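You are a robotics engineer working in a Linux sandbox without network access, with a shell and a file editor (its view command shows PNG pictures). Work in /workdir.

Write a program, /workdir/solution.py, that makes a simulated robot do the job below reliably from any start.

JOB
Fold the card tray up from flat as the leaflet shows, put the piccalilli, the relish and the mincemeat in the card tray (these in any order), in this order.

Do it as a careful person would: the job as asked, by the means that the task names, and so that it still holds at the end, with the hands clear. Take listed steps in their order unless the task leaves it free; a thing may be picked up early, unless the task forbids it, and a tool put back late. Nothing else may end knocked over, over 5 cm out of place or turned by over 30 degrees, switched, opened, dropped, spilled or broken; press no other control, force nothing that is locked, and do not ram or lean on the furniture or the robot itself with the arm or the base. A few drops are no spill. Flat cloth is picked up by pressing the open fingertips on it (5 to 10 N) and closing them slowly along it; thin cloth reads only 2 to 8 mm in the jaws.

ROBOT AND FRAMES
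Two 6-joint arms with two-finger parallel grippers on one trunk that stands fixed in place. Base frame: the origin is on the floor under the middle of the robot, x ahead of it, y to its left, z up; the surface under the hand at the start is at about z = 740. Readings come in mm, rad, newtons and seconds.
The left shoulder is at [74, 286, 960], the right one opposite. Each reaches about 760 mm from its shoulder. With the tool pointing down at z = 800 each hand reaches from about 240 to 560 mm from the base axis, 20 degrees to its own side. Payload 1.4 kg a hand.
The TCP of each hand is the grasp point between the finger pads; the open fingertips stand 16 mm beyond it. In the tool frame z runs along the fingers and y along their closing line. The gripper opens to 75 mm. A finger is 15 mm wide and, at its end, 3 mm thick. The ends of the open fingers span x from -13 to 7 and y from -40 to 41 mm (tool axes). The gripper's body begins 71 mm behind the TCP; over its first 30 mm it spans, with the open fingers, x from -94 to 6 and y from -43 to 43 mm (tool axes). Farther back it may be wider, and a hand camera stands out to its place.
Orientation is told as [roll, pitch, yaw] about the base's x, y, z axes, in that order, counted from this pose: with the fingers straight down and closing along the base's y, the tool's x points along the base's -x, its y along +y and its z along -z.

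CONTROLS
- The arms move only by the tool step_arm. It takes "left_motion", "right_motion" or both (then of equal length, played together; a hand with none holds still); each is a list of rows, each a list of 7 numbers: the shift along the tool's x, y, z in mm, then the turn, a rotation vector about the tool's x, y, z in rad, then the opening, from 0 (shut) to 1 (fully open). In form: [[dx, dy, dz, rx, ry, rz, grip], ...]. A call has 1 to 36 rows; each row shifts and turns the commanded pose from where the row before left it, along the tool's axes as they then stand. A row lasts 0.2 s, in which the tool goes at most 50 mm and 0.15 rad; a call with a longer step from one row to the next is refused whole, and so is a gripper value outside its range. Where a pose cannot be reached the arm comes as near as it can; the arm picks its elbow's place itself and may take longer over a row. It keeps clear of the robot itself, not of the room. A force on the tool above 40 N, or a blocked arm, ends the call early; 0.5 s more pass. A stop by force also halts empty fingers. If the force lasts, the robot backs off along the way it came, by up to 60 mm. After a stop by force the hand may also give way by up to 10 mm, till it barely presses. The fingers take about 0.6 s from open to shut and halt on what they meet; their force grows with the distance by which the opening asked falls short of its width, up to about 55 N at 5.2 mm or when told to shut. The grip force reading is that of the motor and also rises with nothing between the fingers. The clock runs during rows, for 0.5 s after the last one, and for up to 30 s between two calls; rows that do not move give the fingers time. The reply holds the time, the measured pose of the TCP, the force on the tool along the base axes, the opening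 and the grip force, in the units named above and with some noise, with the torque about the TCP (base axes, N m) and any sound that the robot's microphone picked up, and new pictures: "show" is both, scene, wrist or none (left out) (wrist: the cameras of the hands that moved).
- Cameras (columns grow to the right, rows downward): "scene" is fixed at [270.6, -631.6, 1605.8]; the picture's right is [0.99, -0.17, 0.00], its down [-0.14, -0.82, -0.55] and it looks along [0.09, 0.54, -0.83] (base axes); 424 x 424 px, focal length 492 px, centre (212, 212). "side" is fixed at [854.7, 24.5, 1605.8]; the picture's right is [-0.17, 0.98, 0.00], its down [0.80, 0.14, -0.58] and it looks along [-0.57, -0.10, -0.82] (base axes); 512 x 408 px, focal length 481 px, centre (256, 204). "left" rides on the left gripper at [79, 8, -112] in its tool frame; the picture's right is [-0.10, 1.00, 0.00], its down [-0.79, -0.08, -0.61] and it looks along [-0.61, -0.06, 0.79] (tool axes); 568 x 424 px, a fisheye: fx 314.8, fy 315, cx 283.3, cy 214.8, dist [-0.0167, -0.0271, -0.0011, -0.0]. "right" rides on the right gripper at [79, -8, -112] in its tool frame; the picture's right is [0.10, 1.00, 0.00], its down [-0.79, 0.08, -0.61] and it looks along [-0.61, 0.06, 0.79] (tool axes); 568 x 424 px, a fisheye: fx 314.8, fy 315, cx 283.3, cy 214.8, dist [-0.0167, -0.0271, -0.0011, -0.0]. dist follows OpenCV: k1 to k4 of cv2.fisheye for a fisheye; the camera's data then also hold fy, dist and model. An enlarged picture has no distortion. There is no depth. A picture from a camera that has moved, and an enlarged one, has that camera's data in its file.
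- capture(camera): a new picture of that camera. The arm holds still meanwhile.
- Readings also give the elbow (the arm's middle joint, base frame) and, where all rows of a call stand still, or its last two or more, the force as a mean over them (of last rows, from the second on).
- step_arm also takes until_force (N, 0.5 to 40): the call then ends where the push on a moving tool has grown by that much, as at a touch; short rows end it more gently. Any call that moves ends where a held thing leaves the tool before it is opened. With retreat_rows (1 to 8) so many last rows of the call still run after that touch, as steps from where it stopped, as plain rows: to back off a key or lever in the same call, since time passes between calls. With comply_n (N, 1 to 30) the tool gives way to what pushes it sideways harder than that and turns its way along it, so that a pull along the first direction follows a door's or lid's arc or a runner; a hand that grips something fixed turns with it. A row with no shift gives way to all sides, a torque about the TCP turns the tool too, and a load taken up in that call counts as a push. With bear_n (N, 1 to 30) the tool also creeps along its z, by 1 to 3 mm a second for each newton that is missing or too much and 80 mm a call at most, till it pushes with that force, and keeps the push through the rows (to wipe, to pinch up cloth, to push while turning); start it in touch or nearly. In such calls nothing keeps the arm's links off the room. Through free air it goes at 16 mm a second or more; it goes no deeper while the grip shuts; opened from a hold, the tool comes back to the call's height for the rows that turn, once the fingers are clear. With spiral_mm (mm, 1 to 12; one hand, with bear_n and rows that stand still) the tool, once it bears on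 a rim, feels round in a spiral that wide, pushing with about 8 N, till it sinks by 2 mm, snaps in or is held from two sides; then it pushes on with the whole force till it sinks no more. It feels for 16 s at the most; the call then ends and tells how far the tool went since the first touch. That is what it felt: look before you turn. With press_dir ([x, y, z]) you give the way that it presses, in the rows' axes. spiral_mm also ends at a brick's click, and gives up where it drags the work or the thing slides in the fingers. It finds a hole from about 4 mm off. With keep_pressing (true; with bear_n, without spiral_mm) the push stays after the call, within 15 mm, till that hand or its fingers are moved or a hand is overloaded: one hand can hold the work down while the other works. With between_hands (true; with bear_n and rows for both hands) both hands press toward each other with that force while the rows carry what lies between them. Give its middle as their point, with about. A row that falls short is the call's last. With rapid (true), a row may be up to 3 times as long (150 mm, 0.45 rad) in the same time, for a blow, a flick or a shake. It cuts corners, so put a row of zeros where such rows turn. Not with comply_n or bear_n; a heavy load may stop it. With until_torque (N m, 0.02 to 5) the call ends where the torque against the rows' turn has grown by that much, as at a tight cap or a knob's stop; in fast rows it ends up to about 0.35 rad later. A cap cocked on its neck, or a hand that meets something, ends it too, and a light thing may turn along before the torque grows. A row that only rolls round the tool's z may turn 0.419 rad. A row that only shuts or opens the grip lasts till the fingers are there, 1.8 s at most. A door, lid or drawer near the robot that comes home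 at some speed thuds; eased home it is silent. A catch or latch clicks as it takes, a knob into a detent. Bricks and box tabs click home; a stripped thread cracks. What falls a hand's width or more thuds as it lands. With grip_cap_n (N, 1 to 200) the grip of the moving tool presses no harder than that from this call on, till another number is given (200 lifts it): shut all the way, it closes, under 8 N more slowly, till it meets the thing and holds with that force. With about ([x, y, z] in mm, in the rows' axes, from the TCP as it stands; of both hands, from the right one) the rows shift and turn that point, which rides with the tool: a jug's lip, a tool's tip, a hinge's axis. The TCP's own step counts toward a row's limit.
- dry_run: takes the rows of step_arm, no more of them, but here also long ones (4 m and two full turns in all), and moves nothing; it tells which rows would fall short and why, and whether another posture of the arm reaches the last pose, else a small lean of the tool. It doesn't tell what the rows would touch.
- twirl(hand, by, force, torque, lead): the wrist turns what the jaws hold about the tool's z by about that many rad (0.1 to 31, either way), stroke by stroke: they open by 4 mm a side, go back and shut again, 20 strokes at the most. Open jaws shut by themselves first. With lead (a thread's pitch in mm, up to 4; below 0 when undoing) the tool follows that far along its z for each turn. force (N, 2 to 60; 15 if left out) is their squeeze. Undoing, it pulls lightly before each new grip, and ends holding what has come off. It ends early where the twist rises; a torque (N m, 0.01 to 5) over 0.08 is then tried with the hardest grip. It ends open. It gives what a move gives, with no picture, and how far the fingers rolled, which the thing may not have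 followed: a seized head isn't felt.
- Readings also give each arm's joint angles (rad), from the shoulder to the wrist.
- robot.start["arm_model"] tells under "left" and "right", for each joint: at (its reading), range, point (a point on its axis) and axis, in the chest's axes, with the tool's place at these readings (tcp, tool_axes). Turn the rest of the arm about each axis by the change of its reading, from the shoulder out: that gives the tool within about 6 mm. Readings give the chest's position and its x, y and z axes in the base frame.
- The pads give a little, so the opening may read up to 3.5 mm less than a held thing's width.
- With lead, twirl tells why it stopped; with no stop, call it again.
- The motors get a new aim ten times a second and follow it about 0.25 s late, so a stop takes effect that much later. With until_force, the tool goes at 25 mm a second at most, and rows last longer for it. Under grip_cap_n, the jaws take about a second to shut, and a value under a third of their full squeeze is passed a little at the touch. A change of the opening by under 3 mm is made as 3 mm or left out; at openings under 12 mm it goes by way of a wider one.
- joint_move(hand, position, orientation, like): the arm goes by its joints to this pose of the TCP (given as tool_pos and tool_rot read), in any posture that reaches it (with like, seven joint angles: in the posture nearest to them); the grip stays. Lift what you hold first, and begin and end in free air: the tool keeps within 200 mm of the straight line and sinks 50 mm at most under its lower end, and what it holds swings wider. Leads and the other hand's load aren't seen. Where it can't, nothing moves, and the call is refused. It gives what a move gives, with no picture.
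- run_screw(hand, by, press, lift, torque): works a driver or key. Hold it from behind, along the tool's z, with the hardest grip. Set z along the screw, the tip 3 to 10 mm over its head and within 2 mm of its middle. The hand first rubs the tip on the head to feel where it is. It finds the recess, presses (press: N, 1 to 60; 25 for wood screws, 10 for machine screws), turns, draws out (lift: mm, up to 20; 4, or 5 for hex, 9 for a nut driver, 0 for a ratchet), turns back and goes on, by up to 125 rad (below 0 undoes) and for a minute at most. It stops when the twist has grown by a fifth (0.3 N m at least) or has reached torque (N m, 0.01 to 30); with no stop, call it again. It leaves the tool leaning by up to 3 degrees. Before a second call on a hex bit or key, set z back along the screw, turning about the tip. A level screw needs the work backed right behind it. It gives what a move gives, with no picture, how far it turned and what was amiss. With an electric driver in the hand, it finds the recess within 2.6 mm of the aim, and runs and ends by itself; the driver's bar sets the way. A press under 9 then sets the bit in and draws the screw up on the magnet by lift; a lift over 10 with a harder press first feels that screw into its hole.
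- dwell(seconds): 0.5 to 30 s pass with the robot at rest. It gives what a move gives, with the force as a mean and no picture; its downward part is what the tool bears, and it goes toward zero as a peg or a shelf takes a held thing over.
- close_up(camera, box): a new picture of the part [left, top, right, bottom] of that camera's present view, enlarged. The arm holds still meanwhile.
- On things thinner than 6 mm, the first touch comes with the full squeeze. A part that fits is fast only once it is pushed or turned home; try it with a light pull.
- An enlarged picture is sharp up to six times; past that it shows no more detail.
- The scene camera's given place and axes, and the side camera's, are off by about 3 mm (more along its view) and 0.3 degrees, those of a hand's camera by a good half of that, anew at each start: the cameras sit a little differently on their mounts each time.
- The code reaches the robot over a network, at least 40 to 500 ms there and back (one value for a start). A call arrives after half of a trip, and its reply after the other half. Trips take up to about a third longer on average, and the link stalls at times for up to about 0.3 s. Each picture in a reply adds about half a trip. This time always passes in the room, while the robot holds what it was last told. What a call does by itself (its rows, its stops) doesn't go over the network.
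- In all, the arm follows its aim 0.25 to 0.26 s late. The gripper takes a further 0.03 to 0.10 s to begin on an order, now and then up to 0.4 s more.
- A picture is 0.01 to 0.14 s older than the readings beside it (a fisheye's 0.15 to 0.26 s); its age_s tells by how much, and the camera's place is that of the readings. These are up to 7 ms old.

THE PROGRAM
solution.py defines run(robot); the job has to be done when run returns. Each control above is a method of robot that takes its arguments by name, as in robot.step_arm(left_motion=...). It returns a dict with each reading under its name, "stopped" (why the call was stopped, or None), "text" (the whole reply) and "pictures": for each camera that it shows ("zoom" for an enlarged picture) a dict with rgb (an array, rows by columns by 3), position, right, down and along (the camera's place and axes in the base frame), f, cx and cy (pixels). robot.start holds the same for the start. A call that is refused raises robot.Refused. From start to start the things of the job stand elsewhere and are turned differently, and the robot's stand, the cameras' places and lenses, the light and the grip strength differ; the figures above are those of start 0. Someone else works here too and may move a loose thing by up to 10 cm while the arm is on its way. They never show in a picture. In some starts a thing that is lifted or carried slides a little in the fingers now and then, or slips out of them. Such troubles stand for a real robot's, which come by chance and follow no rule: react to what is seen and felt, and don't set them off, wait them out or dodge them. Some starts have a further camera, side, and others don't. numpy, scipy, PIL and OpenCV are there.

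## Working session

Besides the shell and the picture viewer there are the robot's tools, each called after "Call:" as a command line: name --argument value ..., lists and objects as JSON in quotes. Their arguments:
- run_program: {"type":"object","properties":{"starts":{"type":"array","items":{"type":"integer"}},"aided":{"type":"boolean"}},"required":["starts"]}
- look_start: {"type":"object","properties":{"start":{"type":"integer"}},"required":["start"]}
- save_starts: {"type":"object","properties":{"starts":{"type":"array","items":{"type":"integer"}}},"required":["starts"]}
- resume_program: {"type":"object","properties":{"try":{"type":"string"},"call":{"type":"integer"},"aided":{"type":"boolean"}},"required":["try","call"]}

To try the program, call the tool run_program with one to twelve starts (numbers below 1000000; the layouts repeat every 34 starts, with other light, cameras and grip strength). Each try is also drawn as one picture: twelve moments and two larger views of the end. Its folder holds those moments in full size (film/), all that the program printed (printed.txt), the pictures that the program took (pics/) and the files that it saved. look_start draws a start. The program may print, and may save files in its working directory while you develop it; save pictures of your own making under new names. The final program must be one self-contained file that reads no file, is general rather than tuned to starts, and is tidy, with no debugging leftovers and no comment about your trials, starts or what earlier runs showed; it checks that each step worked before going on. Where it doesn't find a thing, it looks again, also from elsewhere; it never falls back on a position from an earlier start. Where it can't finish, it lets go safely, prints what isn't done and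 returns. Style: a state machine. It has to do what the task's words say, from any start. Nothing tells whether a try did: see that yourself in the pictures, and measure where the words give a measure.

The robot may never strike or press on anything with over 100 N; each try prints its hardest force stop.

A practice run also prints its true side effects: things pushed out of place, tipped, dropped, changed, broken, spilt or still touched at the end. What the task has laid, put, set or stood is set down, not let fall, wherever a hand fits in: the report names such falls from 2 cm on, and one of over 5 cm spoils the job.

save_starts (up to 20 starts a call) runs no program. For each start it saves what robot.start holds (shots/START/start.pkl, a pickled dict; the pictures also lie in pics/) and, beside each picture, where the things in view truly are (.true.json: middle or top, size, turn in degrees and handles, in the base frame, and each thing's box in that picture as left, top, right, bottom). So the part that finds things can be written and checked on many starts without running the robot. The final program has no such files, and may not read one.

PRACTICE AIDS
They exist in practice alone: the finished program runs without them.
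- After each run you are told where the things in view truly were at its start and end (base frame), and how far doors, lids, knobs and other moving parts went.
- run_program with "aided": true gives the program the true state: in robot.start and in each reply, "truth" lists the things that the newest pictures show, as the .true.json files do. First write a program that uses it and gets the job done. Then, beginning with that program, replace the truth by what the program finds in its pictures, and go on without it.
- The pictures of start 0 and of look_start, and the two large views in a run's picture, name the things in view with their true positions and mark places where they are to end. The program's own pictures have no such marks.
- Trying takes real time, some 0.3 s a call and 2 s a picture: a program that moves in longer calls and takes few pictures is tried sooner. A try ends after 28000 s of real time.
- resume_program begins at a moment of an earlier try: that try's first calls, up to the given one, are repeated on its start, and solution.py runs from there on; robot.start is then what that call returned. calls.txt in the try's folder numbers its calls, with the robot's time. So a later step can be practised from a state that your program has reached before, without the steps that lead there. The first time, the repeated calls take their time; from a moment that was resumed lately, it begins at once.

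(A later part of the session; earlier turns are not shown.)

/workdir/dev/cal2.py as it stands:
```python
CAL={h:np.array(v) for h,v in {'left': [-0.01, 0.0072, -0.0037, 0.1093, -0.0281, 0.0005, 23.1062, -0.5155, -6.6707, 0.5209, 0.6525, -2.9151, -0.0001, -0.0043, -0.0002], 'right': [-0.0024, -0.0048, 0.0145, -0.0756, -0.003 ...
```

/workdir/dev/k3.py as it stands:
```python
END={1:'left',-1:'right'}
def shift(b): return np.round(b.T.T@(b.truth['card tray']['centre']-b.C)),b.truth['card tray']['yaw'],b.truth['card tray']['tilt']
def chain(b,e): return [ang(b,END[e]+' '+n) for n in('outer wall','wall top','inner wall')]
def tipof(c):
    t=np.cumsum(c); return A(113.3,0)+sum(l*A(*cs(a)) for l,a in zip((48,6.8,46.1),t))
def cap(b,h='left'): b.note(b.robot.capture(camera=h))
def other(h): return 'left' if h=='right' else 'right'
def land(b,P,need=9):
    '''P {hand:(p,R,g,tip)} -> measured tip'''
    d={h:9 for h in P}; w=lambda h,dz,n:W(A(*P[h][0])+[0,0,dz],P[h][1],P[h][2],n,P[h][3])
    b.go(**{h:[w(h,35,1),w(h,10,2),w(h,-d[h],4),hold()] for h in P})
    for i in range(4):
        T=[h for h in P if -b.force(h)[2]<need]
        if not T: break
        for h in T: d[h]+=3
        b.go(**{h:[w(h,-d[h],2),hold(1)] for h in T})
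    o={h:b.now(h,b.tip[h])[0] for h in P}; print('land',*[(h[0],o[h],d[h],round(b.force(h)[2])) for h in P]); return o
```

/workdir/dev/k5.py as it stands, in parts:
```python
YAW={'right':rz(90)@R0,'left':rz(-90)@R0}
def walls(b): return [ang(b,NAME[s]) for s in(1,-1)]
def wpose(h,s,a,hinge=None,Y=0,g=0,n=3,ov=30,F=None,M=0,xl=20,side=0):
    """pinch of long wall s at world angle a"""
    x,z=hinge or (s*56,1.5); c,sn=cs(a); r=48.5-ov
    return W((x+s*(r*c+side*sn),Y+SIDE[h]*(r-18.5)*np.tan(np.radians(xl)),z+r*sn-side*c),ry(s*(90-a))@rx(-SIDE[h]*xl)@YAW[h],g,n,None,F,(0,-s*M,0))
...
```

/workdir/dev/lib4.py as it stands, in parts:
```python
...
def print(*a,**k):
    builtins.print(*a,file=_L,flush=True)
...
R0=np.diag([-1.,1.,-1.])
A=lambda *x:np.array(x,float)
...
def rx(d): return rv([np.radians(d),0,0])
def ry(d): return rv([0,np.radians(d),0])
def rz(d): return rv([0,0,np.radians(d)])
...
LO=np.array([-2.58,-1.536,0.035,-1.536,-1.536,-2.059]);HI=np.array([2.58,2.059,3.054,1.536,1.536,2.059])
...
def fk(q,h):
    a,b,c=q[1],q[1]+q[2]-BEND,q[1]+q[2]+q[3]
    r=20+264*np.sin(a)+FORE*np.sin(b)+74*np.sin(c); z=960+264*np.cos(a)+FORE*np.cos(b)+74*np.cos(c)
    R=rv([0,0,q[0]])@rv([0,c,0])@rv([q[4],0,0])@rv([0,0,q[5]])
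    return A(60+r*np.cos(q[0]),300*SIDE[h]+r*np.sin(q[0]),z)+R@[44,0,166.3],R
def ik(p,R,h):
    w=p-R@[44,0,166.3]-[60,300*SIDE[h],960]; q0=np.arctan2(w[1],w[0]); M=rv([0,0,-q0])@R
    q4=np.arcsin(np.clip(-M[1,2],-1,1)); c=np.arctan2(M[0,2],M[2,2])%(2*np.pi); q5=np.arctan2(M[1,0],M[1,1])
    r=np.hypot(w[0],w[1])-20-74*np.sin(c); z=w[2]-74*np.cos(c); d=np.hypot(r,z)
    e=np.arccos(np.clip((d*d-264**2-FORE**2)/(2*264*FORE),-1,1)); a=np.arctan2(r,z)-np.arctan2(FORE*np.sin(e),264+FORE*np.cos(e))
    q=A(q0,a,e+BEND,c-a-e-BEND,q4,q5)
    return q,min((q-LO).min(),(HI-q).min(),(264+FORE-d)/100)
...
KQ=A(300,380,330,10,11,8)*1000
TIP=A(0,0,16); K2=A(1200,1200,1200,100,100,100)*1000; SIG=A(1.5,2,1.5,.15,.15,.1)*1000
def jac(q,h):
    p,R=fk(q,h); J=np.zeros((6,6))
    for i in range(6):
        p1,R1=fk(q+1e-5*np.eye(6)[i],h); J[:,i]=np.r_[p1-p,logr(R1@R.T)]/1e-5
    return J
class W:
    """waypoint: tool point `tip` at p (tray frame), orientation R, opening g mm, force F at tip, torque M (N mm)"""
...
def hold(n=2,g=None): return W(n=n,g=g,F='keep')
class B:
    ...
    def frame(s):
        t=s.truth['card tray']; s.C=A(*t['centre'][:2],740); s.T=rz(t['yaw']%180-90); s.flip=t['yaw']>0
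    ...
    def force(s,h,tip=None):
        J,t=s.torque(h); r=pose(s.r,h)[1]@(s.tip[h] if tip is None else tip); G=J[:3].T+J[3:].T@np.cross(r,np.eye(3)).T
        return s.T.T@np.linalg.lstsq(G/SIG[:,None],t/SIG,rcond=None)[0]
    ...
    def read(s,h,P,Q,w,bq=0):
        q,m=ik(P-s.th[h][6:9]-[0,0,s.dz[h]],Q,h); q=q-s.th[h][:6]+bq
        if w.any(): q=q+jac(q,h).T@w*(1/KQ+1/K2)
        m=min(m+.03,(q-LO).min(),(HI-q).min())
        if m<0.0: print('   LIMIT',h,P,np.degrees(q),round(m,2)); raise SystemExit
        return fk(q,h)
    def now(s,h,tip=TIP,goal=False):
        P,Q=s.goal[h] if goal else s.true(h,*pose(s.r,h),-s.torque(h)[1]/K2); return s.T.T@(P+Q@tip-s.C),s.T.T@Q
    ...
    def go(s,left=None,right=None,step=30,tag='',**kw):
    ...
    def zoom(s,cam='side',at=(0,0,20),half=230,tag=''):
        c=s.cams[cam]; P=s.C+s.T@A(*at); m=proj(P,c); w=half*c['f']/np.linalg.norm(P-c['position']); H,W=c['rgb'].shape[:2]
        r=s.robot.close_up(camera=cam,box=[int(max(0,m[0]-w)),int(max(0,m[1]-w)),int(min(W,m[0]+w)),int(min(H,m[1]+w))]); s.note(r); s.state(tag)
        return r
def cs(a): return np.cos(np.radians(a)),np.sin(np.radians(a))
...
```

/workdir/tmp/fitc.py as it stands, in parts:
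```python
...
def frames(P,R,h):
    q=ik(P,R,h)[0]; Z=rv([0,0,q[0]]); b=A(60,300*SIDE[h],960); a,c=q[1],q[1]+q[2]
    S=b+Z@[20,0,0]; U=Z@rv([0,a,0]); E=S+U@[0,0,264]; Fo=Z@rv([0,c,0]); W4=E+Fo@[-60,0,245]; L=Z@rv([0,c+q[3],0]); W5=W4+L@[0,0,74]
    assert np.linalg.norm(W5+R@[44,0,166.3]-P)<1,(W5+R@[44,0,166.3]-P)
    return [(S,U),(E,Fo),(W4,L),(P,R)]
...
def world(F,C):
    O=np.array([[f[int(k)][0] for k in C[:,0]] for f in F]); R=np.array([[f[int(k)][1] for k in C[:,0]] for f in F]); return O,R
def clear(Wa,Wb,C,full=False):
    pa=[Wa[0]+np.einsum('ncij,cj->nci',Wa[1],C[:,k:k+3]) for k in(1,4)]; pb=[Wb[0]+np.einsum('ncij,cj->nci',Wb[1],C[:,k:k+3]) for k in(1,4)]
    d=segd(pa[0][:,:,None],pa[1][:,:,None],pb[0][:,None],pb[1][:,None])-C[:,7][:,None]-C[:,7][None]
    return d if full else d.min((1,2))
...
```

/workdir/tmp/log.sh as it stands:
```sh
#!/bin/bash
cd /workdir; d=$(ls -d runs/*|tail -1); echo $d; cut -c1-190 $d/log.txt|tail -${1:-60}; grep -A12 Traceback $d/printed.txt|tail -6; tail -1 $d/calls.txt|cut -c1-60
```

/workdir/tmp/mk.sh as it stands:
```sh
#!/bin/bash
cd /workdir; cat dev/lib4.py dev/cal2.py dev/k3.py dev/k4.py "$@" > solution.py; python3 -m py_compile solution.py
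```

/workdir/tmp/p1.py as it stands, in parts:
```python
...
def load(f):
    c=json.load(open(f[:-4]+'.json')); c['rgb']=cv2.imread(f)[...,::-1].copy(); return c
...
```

```bash
cd /workdir; cat > tmp/fitc3.py <<'E'
exec(open('/workdir/tmp/fitc.py').read().split("if __name__")[0])
C=np.load('caps.npy'); F=[frames(*m,h) for h,m in BODY]; WB=world(F,C)
def parts(W,x):
    t=np.linspace(0,1,6)[:,None,None,None]; a,b=[W[0]+np.einsum('ncij,cj->nci',W[1],C[:,k:k+3]) for k in(1,4)]; p=a+(b-a)*t
    dx,dz=p[...,0]-x[0],p[...,2]-x[1]; d=np.where((dx>0)|(dz>0),np.hypot(np.maximum(dx,0),np.maximum(dz,0)),np.maximum(dx,dz))-C[:,7]-x[4:]
    e=np.hypot(p[...,0]-x[2],p[...,1])-x[3]-C[:,7]
    return np.concatenate([d.min(0)[:,2:],e.min(0)[:,2:]],1)
x0=np.r_[160,860,-50,60,np.zeros(12)]
r=least_squares(lambda x:np.r_[parts(WB,x).min(1),(x-x0)*.05],x0,loss='soft_l1',f_scale=3); print(r.x); d=parts(WB,r.x); print(np.percentile(d.min(1),[1,5,25,50,75,95,99]))
import collections; print(collections.Counter(int(k)+2 for k in d.argmin(1)))
for (h,m),v in zip(BODY,d):
    if abs(v.min())>12: print(h,m[0],m[1][:,2].round(2)*100,m[1][:,0]*100,round(v.min()),v.argmin()+2)
np.save('body.npy',r.x)
E
python3 tmp/fitc3.py | head -24
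```

```text
[135.7 845.3 -50.   60.   -0.    0.   -0.   24.3  -0.   -0.   25.   26.6  24.1  38.6  40.9  34.1]
[-26.3 -21.1  -3.7   0.1   2.9  12.6  22.1]
Counter({11: 62, 10: 25, 8: 22, 7: 9, 6: 5, 9: 4, 3: 1})
left [286.   45.8 780.4] [ 64. -56. -52.] [-63.    0.  -77.7] -22 11
left [209.   45.6 801.9] [ 27.   5. -96.] [-69.   70.6 -16.1] 17 8
left [206.  216.6 792.2] [ 14. -13. -98.] [-99.    0.  -14.3] 13 10
left [299.   19.6 761.2] [ 87.   3. -49.] [-49.5   0.  -86.9] -25 11
right [294.  -72.3 745.9] [ 62.  41. -67.] [-78.3  29.1 -55. ] -26 11
right [206.  -41.1 832.7] [ 56.  -8. -83.] [ -4.2 -99.7   6.2] -14 7
left [305.  -80.8 757.7] [ 75.  -6. -66.] [-65.8   0.  -75.3] -20 11
left [278.  -46.1 761.9] [ 75. -41. -52.] [-46.3  24.5 -85.2] -27 11
right [ 230.  -186.1  848.7] [ 39.  50. -77.] [-89.2   0.  -45.3] 22 11
right [206.  -28.6 840.6] [ 68.  -2. -74.] [  -1.3 -100.     1.4] -13 7
right [ 246.  -211.   858.7] [ 53.  43. -73.] [-81.1   0.  -58.5] 15 11
right [ 206.  -217.8  840.6] [ 34.  52. -79.] [ 20.5 -85.6 -47.4] 20 9
right [302.  -43.1 762.8] [ 78. -12. -61.] [-61.5   0.  -78.8] -23 11
right [284.  -19.2 777.3] [ 64.  55. -53.] [-64.1   0.  -76.8] -26 11
left [177. -73. 818.] [ 19. -30. -94.] [-98.    0.  -19.9] -16 10
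left [299.   -6.7 750.3] [ 70. -16. -69.] [-70.    0.  -71.5] -24 11
right [ 230.  -217.7  850.5] [ 19.  20. -96.] [-98.1   0.  -19.3] 37 10
right [ 214.  -165.2  844.9] [ 37.  60. -71.] [-92.7  30.7 -21.7] 22 10
```

```bash
cd /workdir; cat > tmp/chk.py <<'E'
exec(open('/workdir/tmp/fitc.py').read().split("o=pickle")[0]+"def frames"+open('/workdir/tmp/fitc.py').read().split("def frames")[1].split("if __name__")[0])
CP=np.load('caps.npy'); CP[7:,7]+=8
RB=rz(90)@R0; LB=rz(-90)@R0; YAW={'right':RB,'left':LB}
def cmdpose(h,C,T,p,R,tip=TIP,F=(0,0,0)):
    P=C+T@A(*p); Q=T@R; q,m=ik(P-Q@tip,Q,h); F=T@A(*F); q=q+jac(q,h).T@np.r_[F,np.cross(Q@tip,F)]*(1/KQ+1/K2)
    return fk(q,h),np.degrees(min(m+.5 if m>0 else m,(q-LO).min(),(HI-q).min()))
def body(P,h):
    W=world([frames(*P,h)],CP); t=np.linspace(0,1,6)[:,None,None,None]; a,b=[W[0]+np.einsum('ncij,cj->nci',W[1],CP[:,k:k+3]) for k in(1,4)]; p=a+(b-a)*t
    d=np.hypot(np.maximum(p[...,0]-136,0),np.maximum(p[...,2]-845,0))-CP[:,7]-25
    return d[:,:,3:].min()
def two(C,T,L,R):
    (pl,ml),(pr,mr)=cmdpose('left',C,T,*L),cmdpose('right',C,T,*R)
    if min(ml,mr)<-25: return '   unreach   '
    try: d=clear(world([frames(*pl,'left')],CP),world([frames(*pr,'right')],CP),CP,True)[0]
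    except AssertionError: return '   unreach   '
    return '%3d m%2d,%2d b%3d'%(d.min(),ml,mr,min(body(pl,'left'),body(pr,'right')))
E
cat > tmp/r6.py <<'E'
exec(open('/workdir/tmp/chk.py').read())
t=A(1,-21,16)
for xc,yc,yaw in((373,-50,70),(400,0,70),(400,0,80),(400,0,90),(400,-50,80)):
  for hl,hx,wx in((5,20,0),(5,30,20),(10,35,25)):
    C=A(xc,yc,740);T=rz(yaw-90); XL=rx(-wx); H=((80,0,3),ry(hl)@rx(hx)@RB,A(7,0,16),(-4,0,-20))
    print(xc,yc,yaw,hl,hx,wx,*[two(C,T,L,H)+' |' for L in(((-105,0,0),ry(-6)@LB,t,(9,0,-6)),((-87,0,74),XL@LB,t,(9,0,-2)),((-60,0,112),XL@LB,t,(7,0,-4)),((-66,0,42),ry(-42)@XL@LB),((29,0,130),ry(-12)@XL@LB),((15,0,125),ry(-20)@XL@LB))])
E
python3 tmp/r6.py
```

```text
373 -50 70 5 20 0  22 m65,48 b 67 | -19 m43,48 b111 | -55 m29,48 b146 |  84 m50,48 b 16 | -39 m24,48 b171 | -37 m41,48 b143 |
373 -50 70 5 30 20  28 m65,58 b 67 |   2 m56,58 b137 |  -9 m46,58 b172 |  84 m33,58 b 12 | -25 m42,58 b193 |   3 m55,58 b162 |
373 -50 70 10 35 25  40 m65,59 b 67 |  15 m55,59 b142 |  11 m50,59 b178 |  97 m30,59 b 13 |   0 m46,59 b196 |  19 m53,59 b167 |
400 0 70 5 20 0  25 m58,40 b 97 | -35 m47,40 b138 | -49 m34,40 b170 |  83 m40,40 b 43 | -26 m29,40 b194 | -38 m46,40 b166 |
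400 0 70 5 30 20  28 m58,52 b 97 |  -1 m48,52 b162 | -11 m46,52 b195 |  82 m26,52 b 39 | -25 m42,52 b215 |   3 m48,52 b184 |
400 0 70 10 35 25  39 m58,54 b 97 |  11 m46,54 b166 |  11 m45,54 b200 |  94 m24,54 b 40 |   2 m44,54 b220 |  24 m46,54 b188 |
400 0 80 5 20 0  25 m66,33 b107 | -44 m44,33 b148 | -38 m32,33 b182 |  68 m49,33 b 47 | -24 m27,33 b208 | -55 m42,33 b179 |
400 0 80 5 30 20  29 m66,44 b107 |   5 m60,44 b166 | -12 m49,44 b200 |  81 m31,44 b 41 | -25 m45,44 b221 |   0 m58,44 b190 |
400 0 80 10 35 25  38 m66,44 b107 |  16 m59,44 b170 |  12 m53,44 b201 |  95 m28,44 b 40 |   0 m49,44 b222 |  21 m57,44 b192 |
400 0 90 5 20 0   3 m60,25 b120 | -41 m40,25 b159 | -39 m28,25 b192 |  25 m50,25 b 50 | -21 m23,25 b218 | -39 m37,25 b190 |
400 0 90 5 30 20  28 m60,35 b120 |   0 m64,35 b163 | -16 m51,35 b195 |  83 m38,35 b 48 | -23 m48,35 b219 |  -7 m61,35 b190 |
400 0 90 10 35 25  31 m60,33 b120 |  25 m68,33 b163 |   9 m56,33 b194 |  97 m34,33 b 45 |   2 m53,33 b218 |  18 m66,33 b189 |
400 -50 80 5 20 0  23 m58,37 b106 | -27 m36,37 b147 | -43 m22,37 b181 |  58 m53,37 b 47 | -37 m15,37 b208 | -56 m34,37 b179 |
400 -50 80 5 30 20  26 m58,46 b106 |   6 m59,46 b165 | -12 m45,46 b199 |  83 m42,46 b 41 | -24 m41,46 b221 |  -2 m57,46 b190 |
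400 -50 80 10 35 25  40 m58,45 b106 |  20 m64,45 b169 |  12 m50,45 b200 |  97 m38,45 b 40 |   1 m46,45 b222 |  18 m61,45 b192 |
```

```bash
cd /workdir
cat > dev/k6.py <<'E'
def raise_end(b,e,H=11,top=125):
    b.frame(); h=END[e]; o=other(h); w=42; tip=A(1,e*w/2,16)
    def wk(u,z,ph,F=None,n=3): return W((0,e*u,z),rx(e*ph)@R0,w,n,tip,None if F is None else (0,e*F[0],F[1]))
    def ho(z,F=None,n=3): return W((*p[:2],z),R0,0,n,None,F)
    b.go(**{h:[W((0,e*200,110),R0,w)],o:[W((0,-e*95,110),R0,0)]})
    L=land(b,{h:((0,e*221,0),rx(-6*e)@R0,w,tip),o:((0,-e*95,3),R0,0,TIP)}); p,q=L[o],L[h]; z0=q[2]
    b.go(**{h:[wk(e*q[1],z0,-6,(0,-6),2),wk(214,z0,-6,(-H,-6),5),hold()],o:[ho(p[2],(0,0,-20),2),ho(p[2],(0,e*H*.5,-20),5),hold()]})
    du=e*b.now(h,tip)[0][1]-214.2
    if du<-12: print('missed',du); raise SystemExit
    def arc(th,n=2,k=1):
        c,s=cs(th); N=k*np.interp(th,[25,60],[H,7]); T=k*np.interp(th,[0,15,60],[1,1.5,2]); r=np.interp(th,[15,50],[50,46])
        return wk(214.2-r+r*c+du,z0+r*s,np.interp(th,[0,20,70],[-6,8,0]),(-N*c-T*s,-N*s+T*c),n)
    b.go(**{h:[arc(t,3) for t in(7,15,25,35,45)]+[arc(t) for t in(60,75,90,105,top)]+[hold(2)]}); cap(b,h); print('top',du,chain(b,e),b.now(h,tip)[0],b.force(h),*shift(b))
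    b.go(**{h:[arc(105,k=.5),arc(85,k=0),wk(175+du,75,0),wk(200,110,0)],o:[hold(6),ho(p[2],None,2),ho(60),W((0,-e*200,130))]}); cap(b,h); print('rel',chain(b,e),*shift(b))
def lean(e,th,lam=0): return rx(e*(th-90))@ry(lam)@R0
def raise_wall(b,s,e=1):
    b.frame(); h=END[e]; o=other(h); c=chain(b,e); th=sum(c); t=np.cumsum(c); H=A(113.3,1.5)+48*A(*cs(t[0]))+6.8*A(*cs(t[1]))
    rho,lam,aw,top=(-60,15,80,142) if s>0 else (30,-15,48,135)
    piv=A(-s*105,0,0)
    def hp(ov=30,g=0,r=0,n=3,th=th):
        p=H+(46.1-ov)*A(*cs(th)); P=A((30-ov)*np.tan(np.radians(lam)),e*p[0],p[1])
        return W(piv+ry(r)@(P-piv)+[0,0,2*(r!=0)],ry(r)@lean(e,th,lam),g,n)
    b.go(**{h:[hp(-40,36),hp(0,36),hp(30,36),hp(n=4),hold(2)]},tag='handle'); cap(b,h); print('handle',chain(b,e),*shift(b))
    hinge=lambda r:(-s*105+s*161.5*cs(abs(r))[0],1.5+161.5*cs(abs(r))[1]); Y=-e*15
    sd=30*np.sin(np.radians(aw-abs(rho)))
    wp=lambda *a,**k:wpose(o,s,*a,Y=Y,**k)
    b.go(**{h:[hp(r=rho*k/4) for k in(1,2,3,4)]+[hold(1)]},tag='roll')
    b.go(**{o:[wp(aw,hinge(rho),ov=-35,g=70,side=sd)]}); b.zoom(at=(0,0,60)); print('roll',chain(b,e),walls(b),*shift(b),'want',piv+ry(rho)@(A(0,0,1.5)-piv))
    b.go(**{o:[wp(aw,hinge(rho),g=70,side=sd),wp(aw,hinge(rho),n=6),hold(2)]},tag='pinch'); cap(b,h); print('pinch',walls(b),*shift(b))
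    b.go(**{h:[hp(g=36,r=rho),hold(1),hp(-30,36,r=rho),W((0,e*260,170),R0)]})
    b.go(**{o:[wp(aw+(95-aw)*k/4,hinge(rho*(1-k/4)),M=50*k) for k in(1,2,3,4)]+[wp(a,(s*56-(s<0)*15,1.5),M=220,F=(0,0,-4),n=4) for a in(115,top)]+[hold(5)]},tag='over'); cap(b,h); print('over',walls(b),*shift(b)); b.zoom()
    b.go(**{o:[wp(x,n=4) for x in(110,82)]+[wp(82,g=45),hold(2),wp(82,g=45,ov=-40),W((0,-e*200,150),YAW[o])]}); cap(b,h); print('rel',walls(b),chain(b,e),*shift(b))
E
cat > dev/e33.py <<'E'
def run(robot):
    b=B(robot,CAL,(3.1,3.4)); b.frame()
    b.go(left=[W((-40,220,130))],right=[W((40,-200,130))])
    raise_end(b,1); b.go(right=[W((0,-200,200),YAW['right'])])
    raise_wall(b,1); raise_wall(b,-1); b.zoom()
E
tmp/mk.sh dev/k5.py dev/k6.py dev/e33.py
cat > tmp/r7.py <<'E'
exec(open('/workdir/tmp/chk.py').read())
lean=lambda e,th,lam=0: rx(e*(th-90))@ry(lam)@R0
for xc,yc,yaw in((373,-50,70),(400,0,70),(400,-40,75),(400,0,80),(400,-40,80),(400,-40,90)):
    C=A(xc,yc,740);T=rz(yaw-90); o=[]
    o+=[two(C,T,((0,142,38),R0,A(1,21,16),(0,2,-7)),((0,-95,3),R0,TIP,(0,5,-20)))]
    for s,(rho,lam,aw) in((1,(-60,15,80)),(-1,(30,-15,48))):
        piv=A(-s*105,0,0); L=(piv+ry(rho)@(A(0,175,16)-piv),ry(rho)@lean(1,65,lam)); hx,hz=(-s*105+s*161.5*cs(abs(rho))[0],161.5*cs(abs(rho))[1])
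        for r in(83,18): o+=[two(C,T,L,((hx+s*r*cs(aw)[0],-15-(r-18)*.36,hz+r*cs(aw)[1]),ry(s*(90-aw))@rx(20)@RB))]
    print(xc,yc,yaw,*[x+' |' for x in o])
E
python3 tmp/r7.py
```

```text
373 -50 70  84 m32,61 b101 | 158 m29,20 b 83 | 114 m29,34 b 83 | 123 m-10,42 b 51 |  97 m-10,42 b 53 |
400 0 70  82 m32,59 b127 | 158 m35,16 b110 | 114 m35,30 b110 |  91 m-12,49 b 65 |  68 m-12,52 b 79 |
400 -40 75  87 m30,60 b131 | 158 m29,14 b 84 | 114 m29,29 b 84 | 133 m-9,40 b 65 | 110 m-9,42 b 78 |
400 0 80  87 m36,55 b136 | 158 m23,10 b 60 | 114 m23,25 b 60 | 144 m 7,44 b 66 | 134 m 7,47 b 78 |
400 -40 80  86 m33,58 b136 | 158 m24,11 b 60 | 114 m24,26 b 60 | 161 m 7,35 b 66 | 149 m 7,38 b 78 |
400 -40 90  86 m36,54 b147 | 158 m16, 4 b 16 | 114 m16,20 b 16 | 209 m25,27 b 70 | 169 m25,31 b 80 |
```

```bash
cd /workdir; sed -i 's/(30,-15,48,135)/(28,-32,48,135)/' dev/k6.py; tmp/mk.sh dev/k5.py dev/k6.py dev/e33.py
```

```text
(no output)
```

Call:
resume_program --try "030_start2" --call 15 --aided true

```text
start 2: the program ran to its end; ended at 60 s after 12 calls; force stops 0; side effects: none; picture: runs/056_start2/film.png
truly, at the start (base frame, mm): card tray middle [433.0, -54.0, 741.0], turned 94.0 degrees; piccalilli middle [446.0, 307.0, 775.0], turned -116.0 degrees; card tray inside top [429.0, -54.0, 743.0], turned 94.0 degrees; relish middle [494.0, -391.0, 775.0], turned -99.0 degrees; mincemeat middle [315.0, -364.0, 775.0], turned -59.0 degrees; card tray right back ear middle [345.0, 75.0, 741.0], turned to -0.0 degrees (shut 90.0, open 0.0); card tray back wall middle [353.0, -60.0, 741.0], turned to -0.0 degrees (shut 90.0, open 0.0); card tray right outer wall middle [424.0, 83.0, 741.0], turned to 0.0 degrees (shut 90.0, open 0.0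); card tray right wall top middle [422.0, 110.0, 741.0], turned to -0.0 degrees (shut 90.0, open 0.0); card tray right inner wall middle [420.0, 137.0, 741.0], turned to -0.0 degrees (shut 90.0, open 0.0); card tray left back ear middle [363.0, -194.0, 741.0], turned to 0.0 degrees (shut 90.0, open 0.0); card tray left inner wall middle [446.0, -245.0, 741.0], turned to -0.0 degrees (shut 90.0, open 0.0); card tray right front ear middle [503.0, 85.0, 741.0], turned to 0.0 degrees (shut 90.0, open 0.0); card tray left wall top middle [445.0, -219.0, 741.0], turned to -0.0 degrees (shut 90.0, open 0.0); card tray left outer wall middle [443.0, -191.0, 741.0], turned to 0.0 degrees (shut 90.0, open 0.0); card tray front wall middle [514.0, -49.0, 741.0], turned to -0.0 degrees (shut 90.0, open 0.0)
truly, at the end (base frame, mm): card tray middle [373.0, -50.0, 741.0], turned 70.0 degrees; piccalilli middle [446.0, 307.0, 775.0], turned -116.0 degrees; card tray inside top [369.0, -48.0, 743.0], turned 70.0 degrees; relish middle [494.0, -391.0, 775.0], turned -99.0 degrees; mincemeat middle [315.0, -364.0, 775.0], turned -59.0 degrees; card tray right inner wall middle [435.0, 118.0, 763.0], turned to 61.8 degrees (shut 90.0, open 0.0); card tray right wall top middle [430.0, 105.0, 742.0], turned to 2.4 degrees (shut 90.0, open 0.0); card tray right outer wall middle [421.0, 79.0, 742.0], turned to 0.0 degrees (shut 90.0, open 0.0); card tray right back ear middle [345.0, 104.0, 742.0], turned to 0.0 degrees (shut 90.0, open 0.0); card tray right front ear middle [494.0, 49.0, 742.0], turned to 0.0 degrees (shut 90.0, open 0.0); card tray left inner wall middle [307.0, -230.0, 742.0], turned to -0.0 degrees (shut 90.0, open 0.0); card tray left wall top middle [316.0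, -204.0, 742.0], turned to -0.0 degrees (shut 90.0, open 0.0); card tray left outer wall middle [325.0, -179.0, 742.0], turned to 0.0 degrees (shut 90.0, open 0.0); card tray back wall middle [297.0, -22.0, 742.0], turned to 0.0 degrees (shut 90.0, open 0.0); card tray front wall middle [449.0, -78.0, 742.0], turned to 0.0 degrees (shut 90.0, open 0.0); card tray left front ear middle [401.0, -203.0, 742.0], turned to 0.0 degrees (shut 90.0, open 0.0)
truly, parts that move: card tray right back ear turns from 90 (shut) to 0 (open) degrees: -0 at the start, -0 to -0 on the way, 0 at the end; card tray back wall turns from 90 (shut) to 0 (open) degrees: -0 at the start, -0 to -0 on the way, 0 at the end; card tray right outer wall turns from 90 (shut) to 0 (open) degrees: 0 at the start, -0.1 to 0.2 on the way, 0 at the end; card tray right wall top turns from 90 (shut) to 0 (open) degrees: -0 at the start, -0 to 4 on the way, 2.4 at the end; card tray right inner wall turns from 90 (shut) to 0 (open) degrees: -0 at the start, -0 to 117.6 on the way, 61.8 at the end; card tray left back ear turns from 90 (shut) to 0 (open) degrees: 0 at the start, 0 to 0 on the way, 0 at the end; card tray left inner wall turns from 90 (shut) to 0 (open) degrees: -0 at the start, -0 to -0 on the way, -0 at the end; card tray right front ear turns from 90 (shut) to 0 (open) degrees: 0 at the start, 0 to 0 on the way, 0 at the end
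```

```bash
/workdir/tmp/log.sh
```

```text
runs/056_start2
land ('l', array([  2.9, 220.2,  -0.2]), 9, -12) ('r', array([ -2.5, -95.8,   1.8]), 9, -12)
top -2.769512500977669 [-0.1, 4.0, 117.6] [ -2.3 146.1  41.2] [ 2.5 -0.  -8.3] [0. 0. 1.] 70.0 0
rel [0.0, 2.4, 61.8] [0. 0. 1.] 70.0 0
   LIMIT left [467.1 141.7 833.2] [-13.9  74.3  26.6  91.5  24.8  12.8] -0.14
27 60.0 s step_arm
```

```bash
cd /workdir; ls; ls dev tmp
```

```text
__pycache__
dev
pics
runs
shots
solution.py
start0
tmp
dev:
cal16.py
cal2.py
e1.py
e10.py
e11.py
e12.py
e13.py
e14.py
e15.py
e16.py
e17.py
e18.py
e19.py
e2.py
e20.py
e21.py
e22.py
e23.py
e24.py
e25.py
e26.py
e27.py
e28.py
e29.py
e3.py
e30.py
e31.py
e32.py
e33.py
e4.py
e5.py
e6.py
e7.py
e8.py
e9.py
k1.py
k2.py
k3.py
k4.py
k5.py
k6.py
lib.py
lib2.py
lib3.py
lib4.py
vis.py

tmp:
a.png
body.npy
caps.npy
chk.py
comp.py
fing.py
fitc.py
fitc2.py
fitc3.py
geo.py
kin.py
log.sh
m0.png
m1.png
m2.png
mk.sh
mkcal.py
mont.py
p1.py
p2.py
p3.py
p4.py
probe.pkl
r1.py
r2.py
r3.py
r4.py
r5.py
r6.py
r7.py
show.sh
tile.py
tips.py
top.py
```

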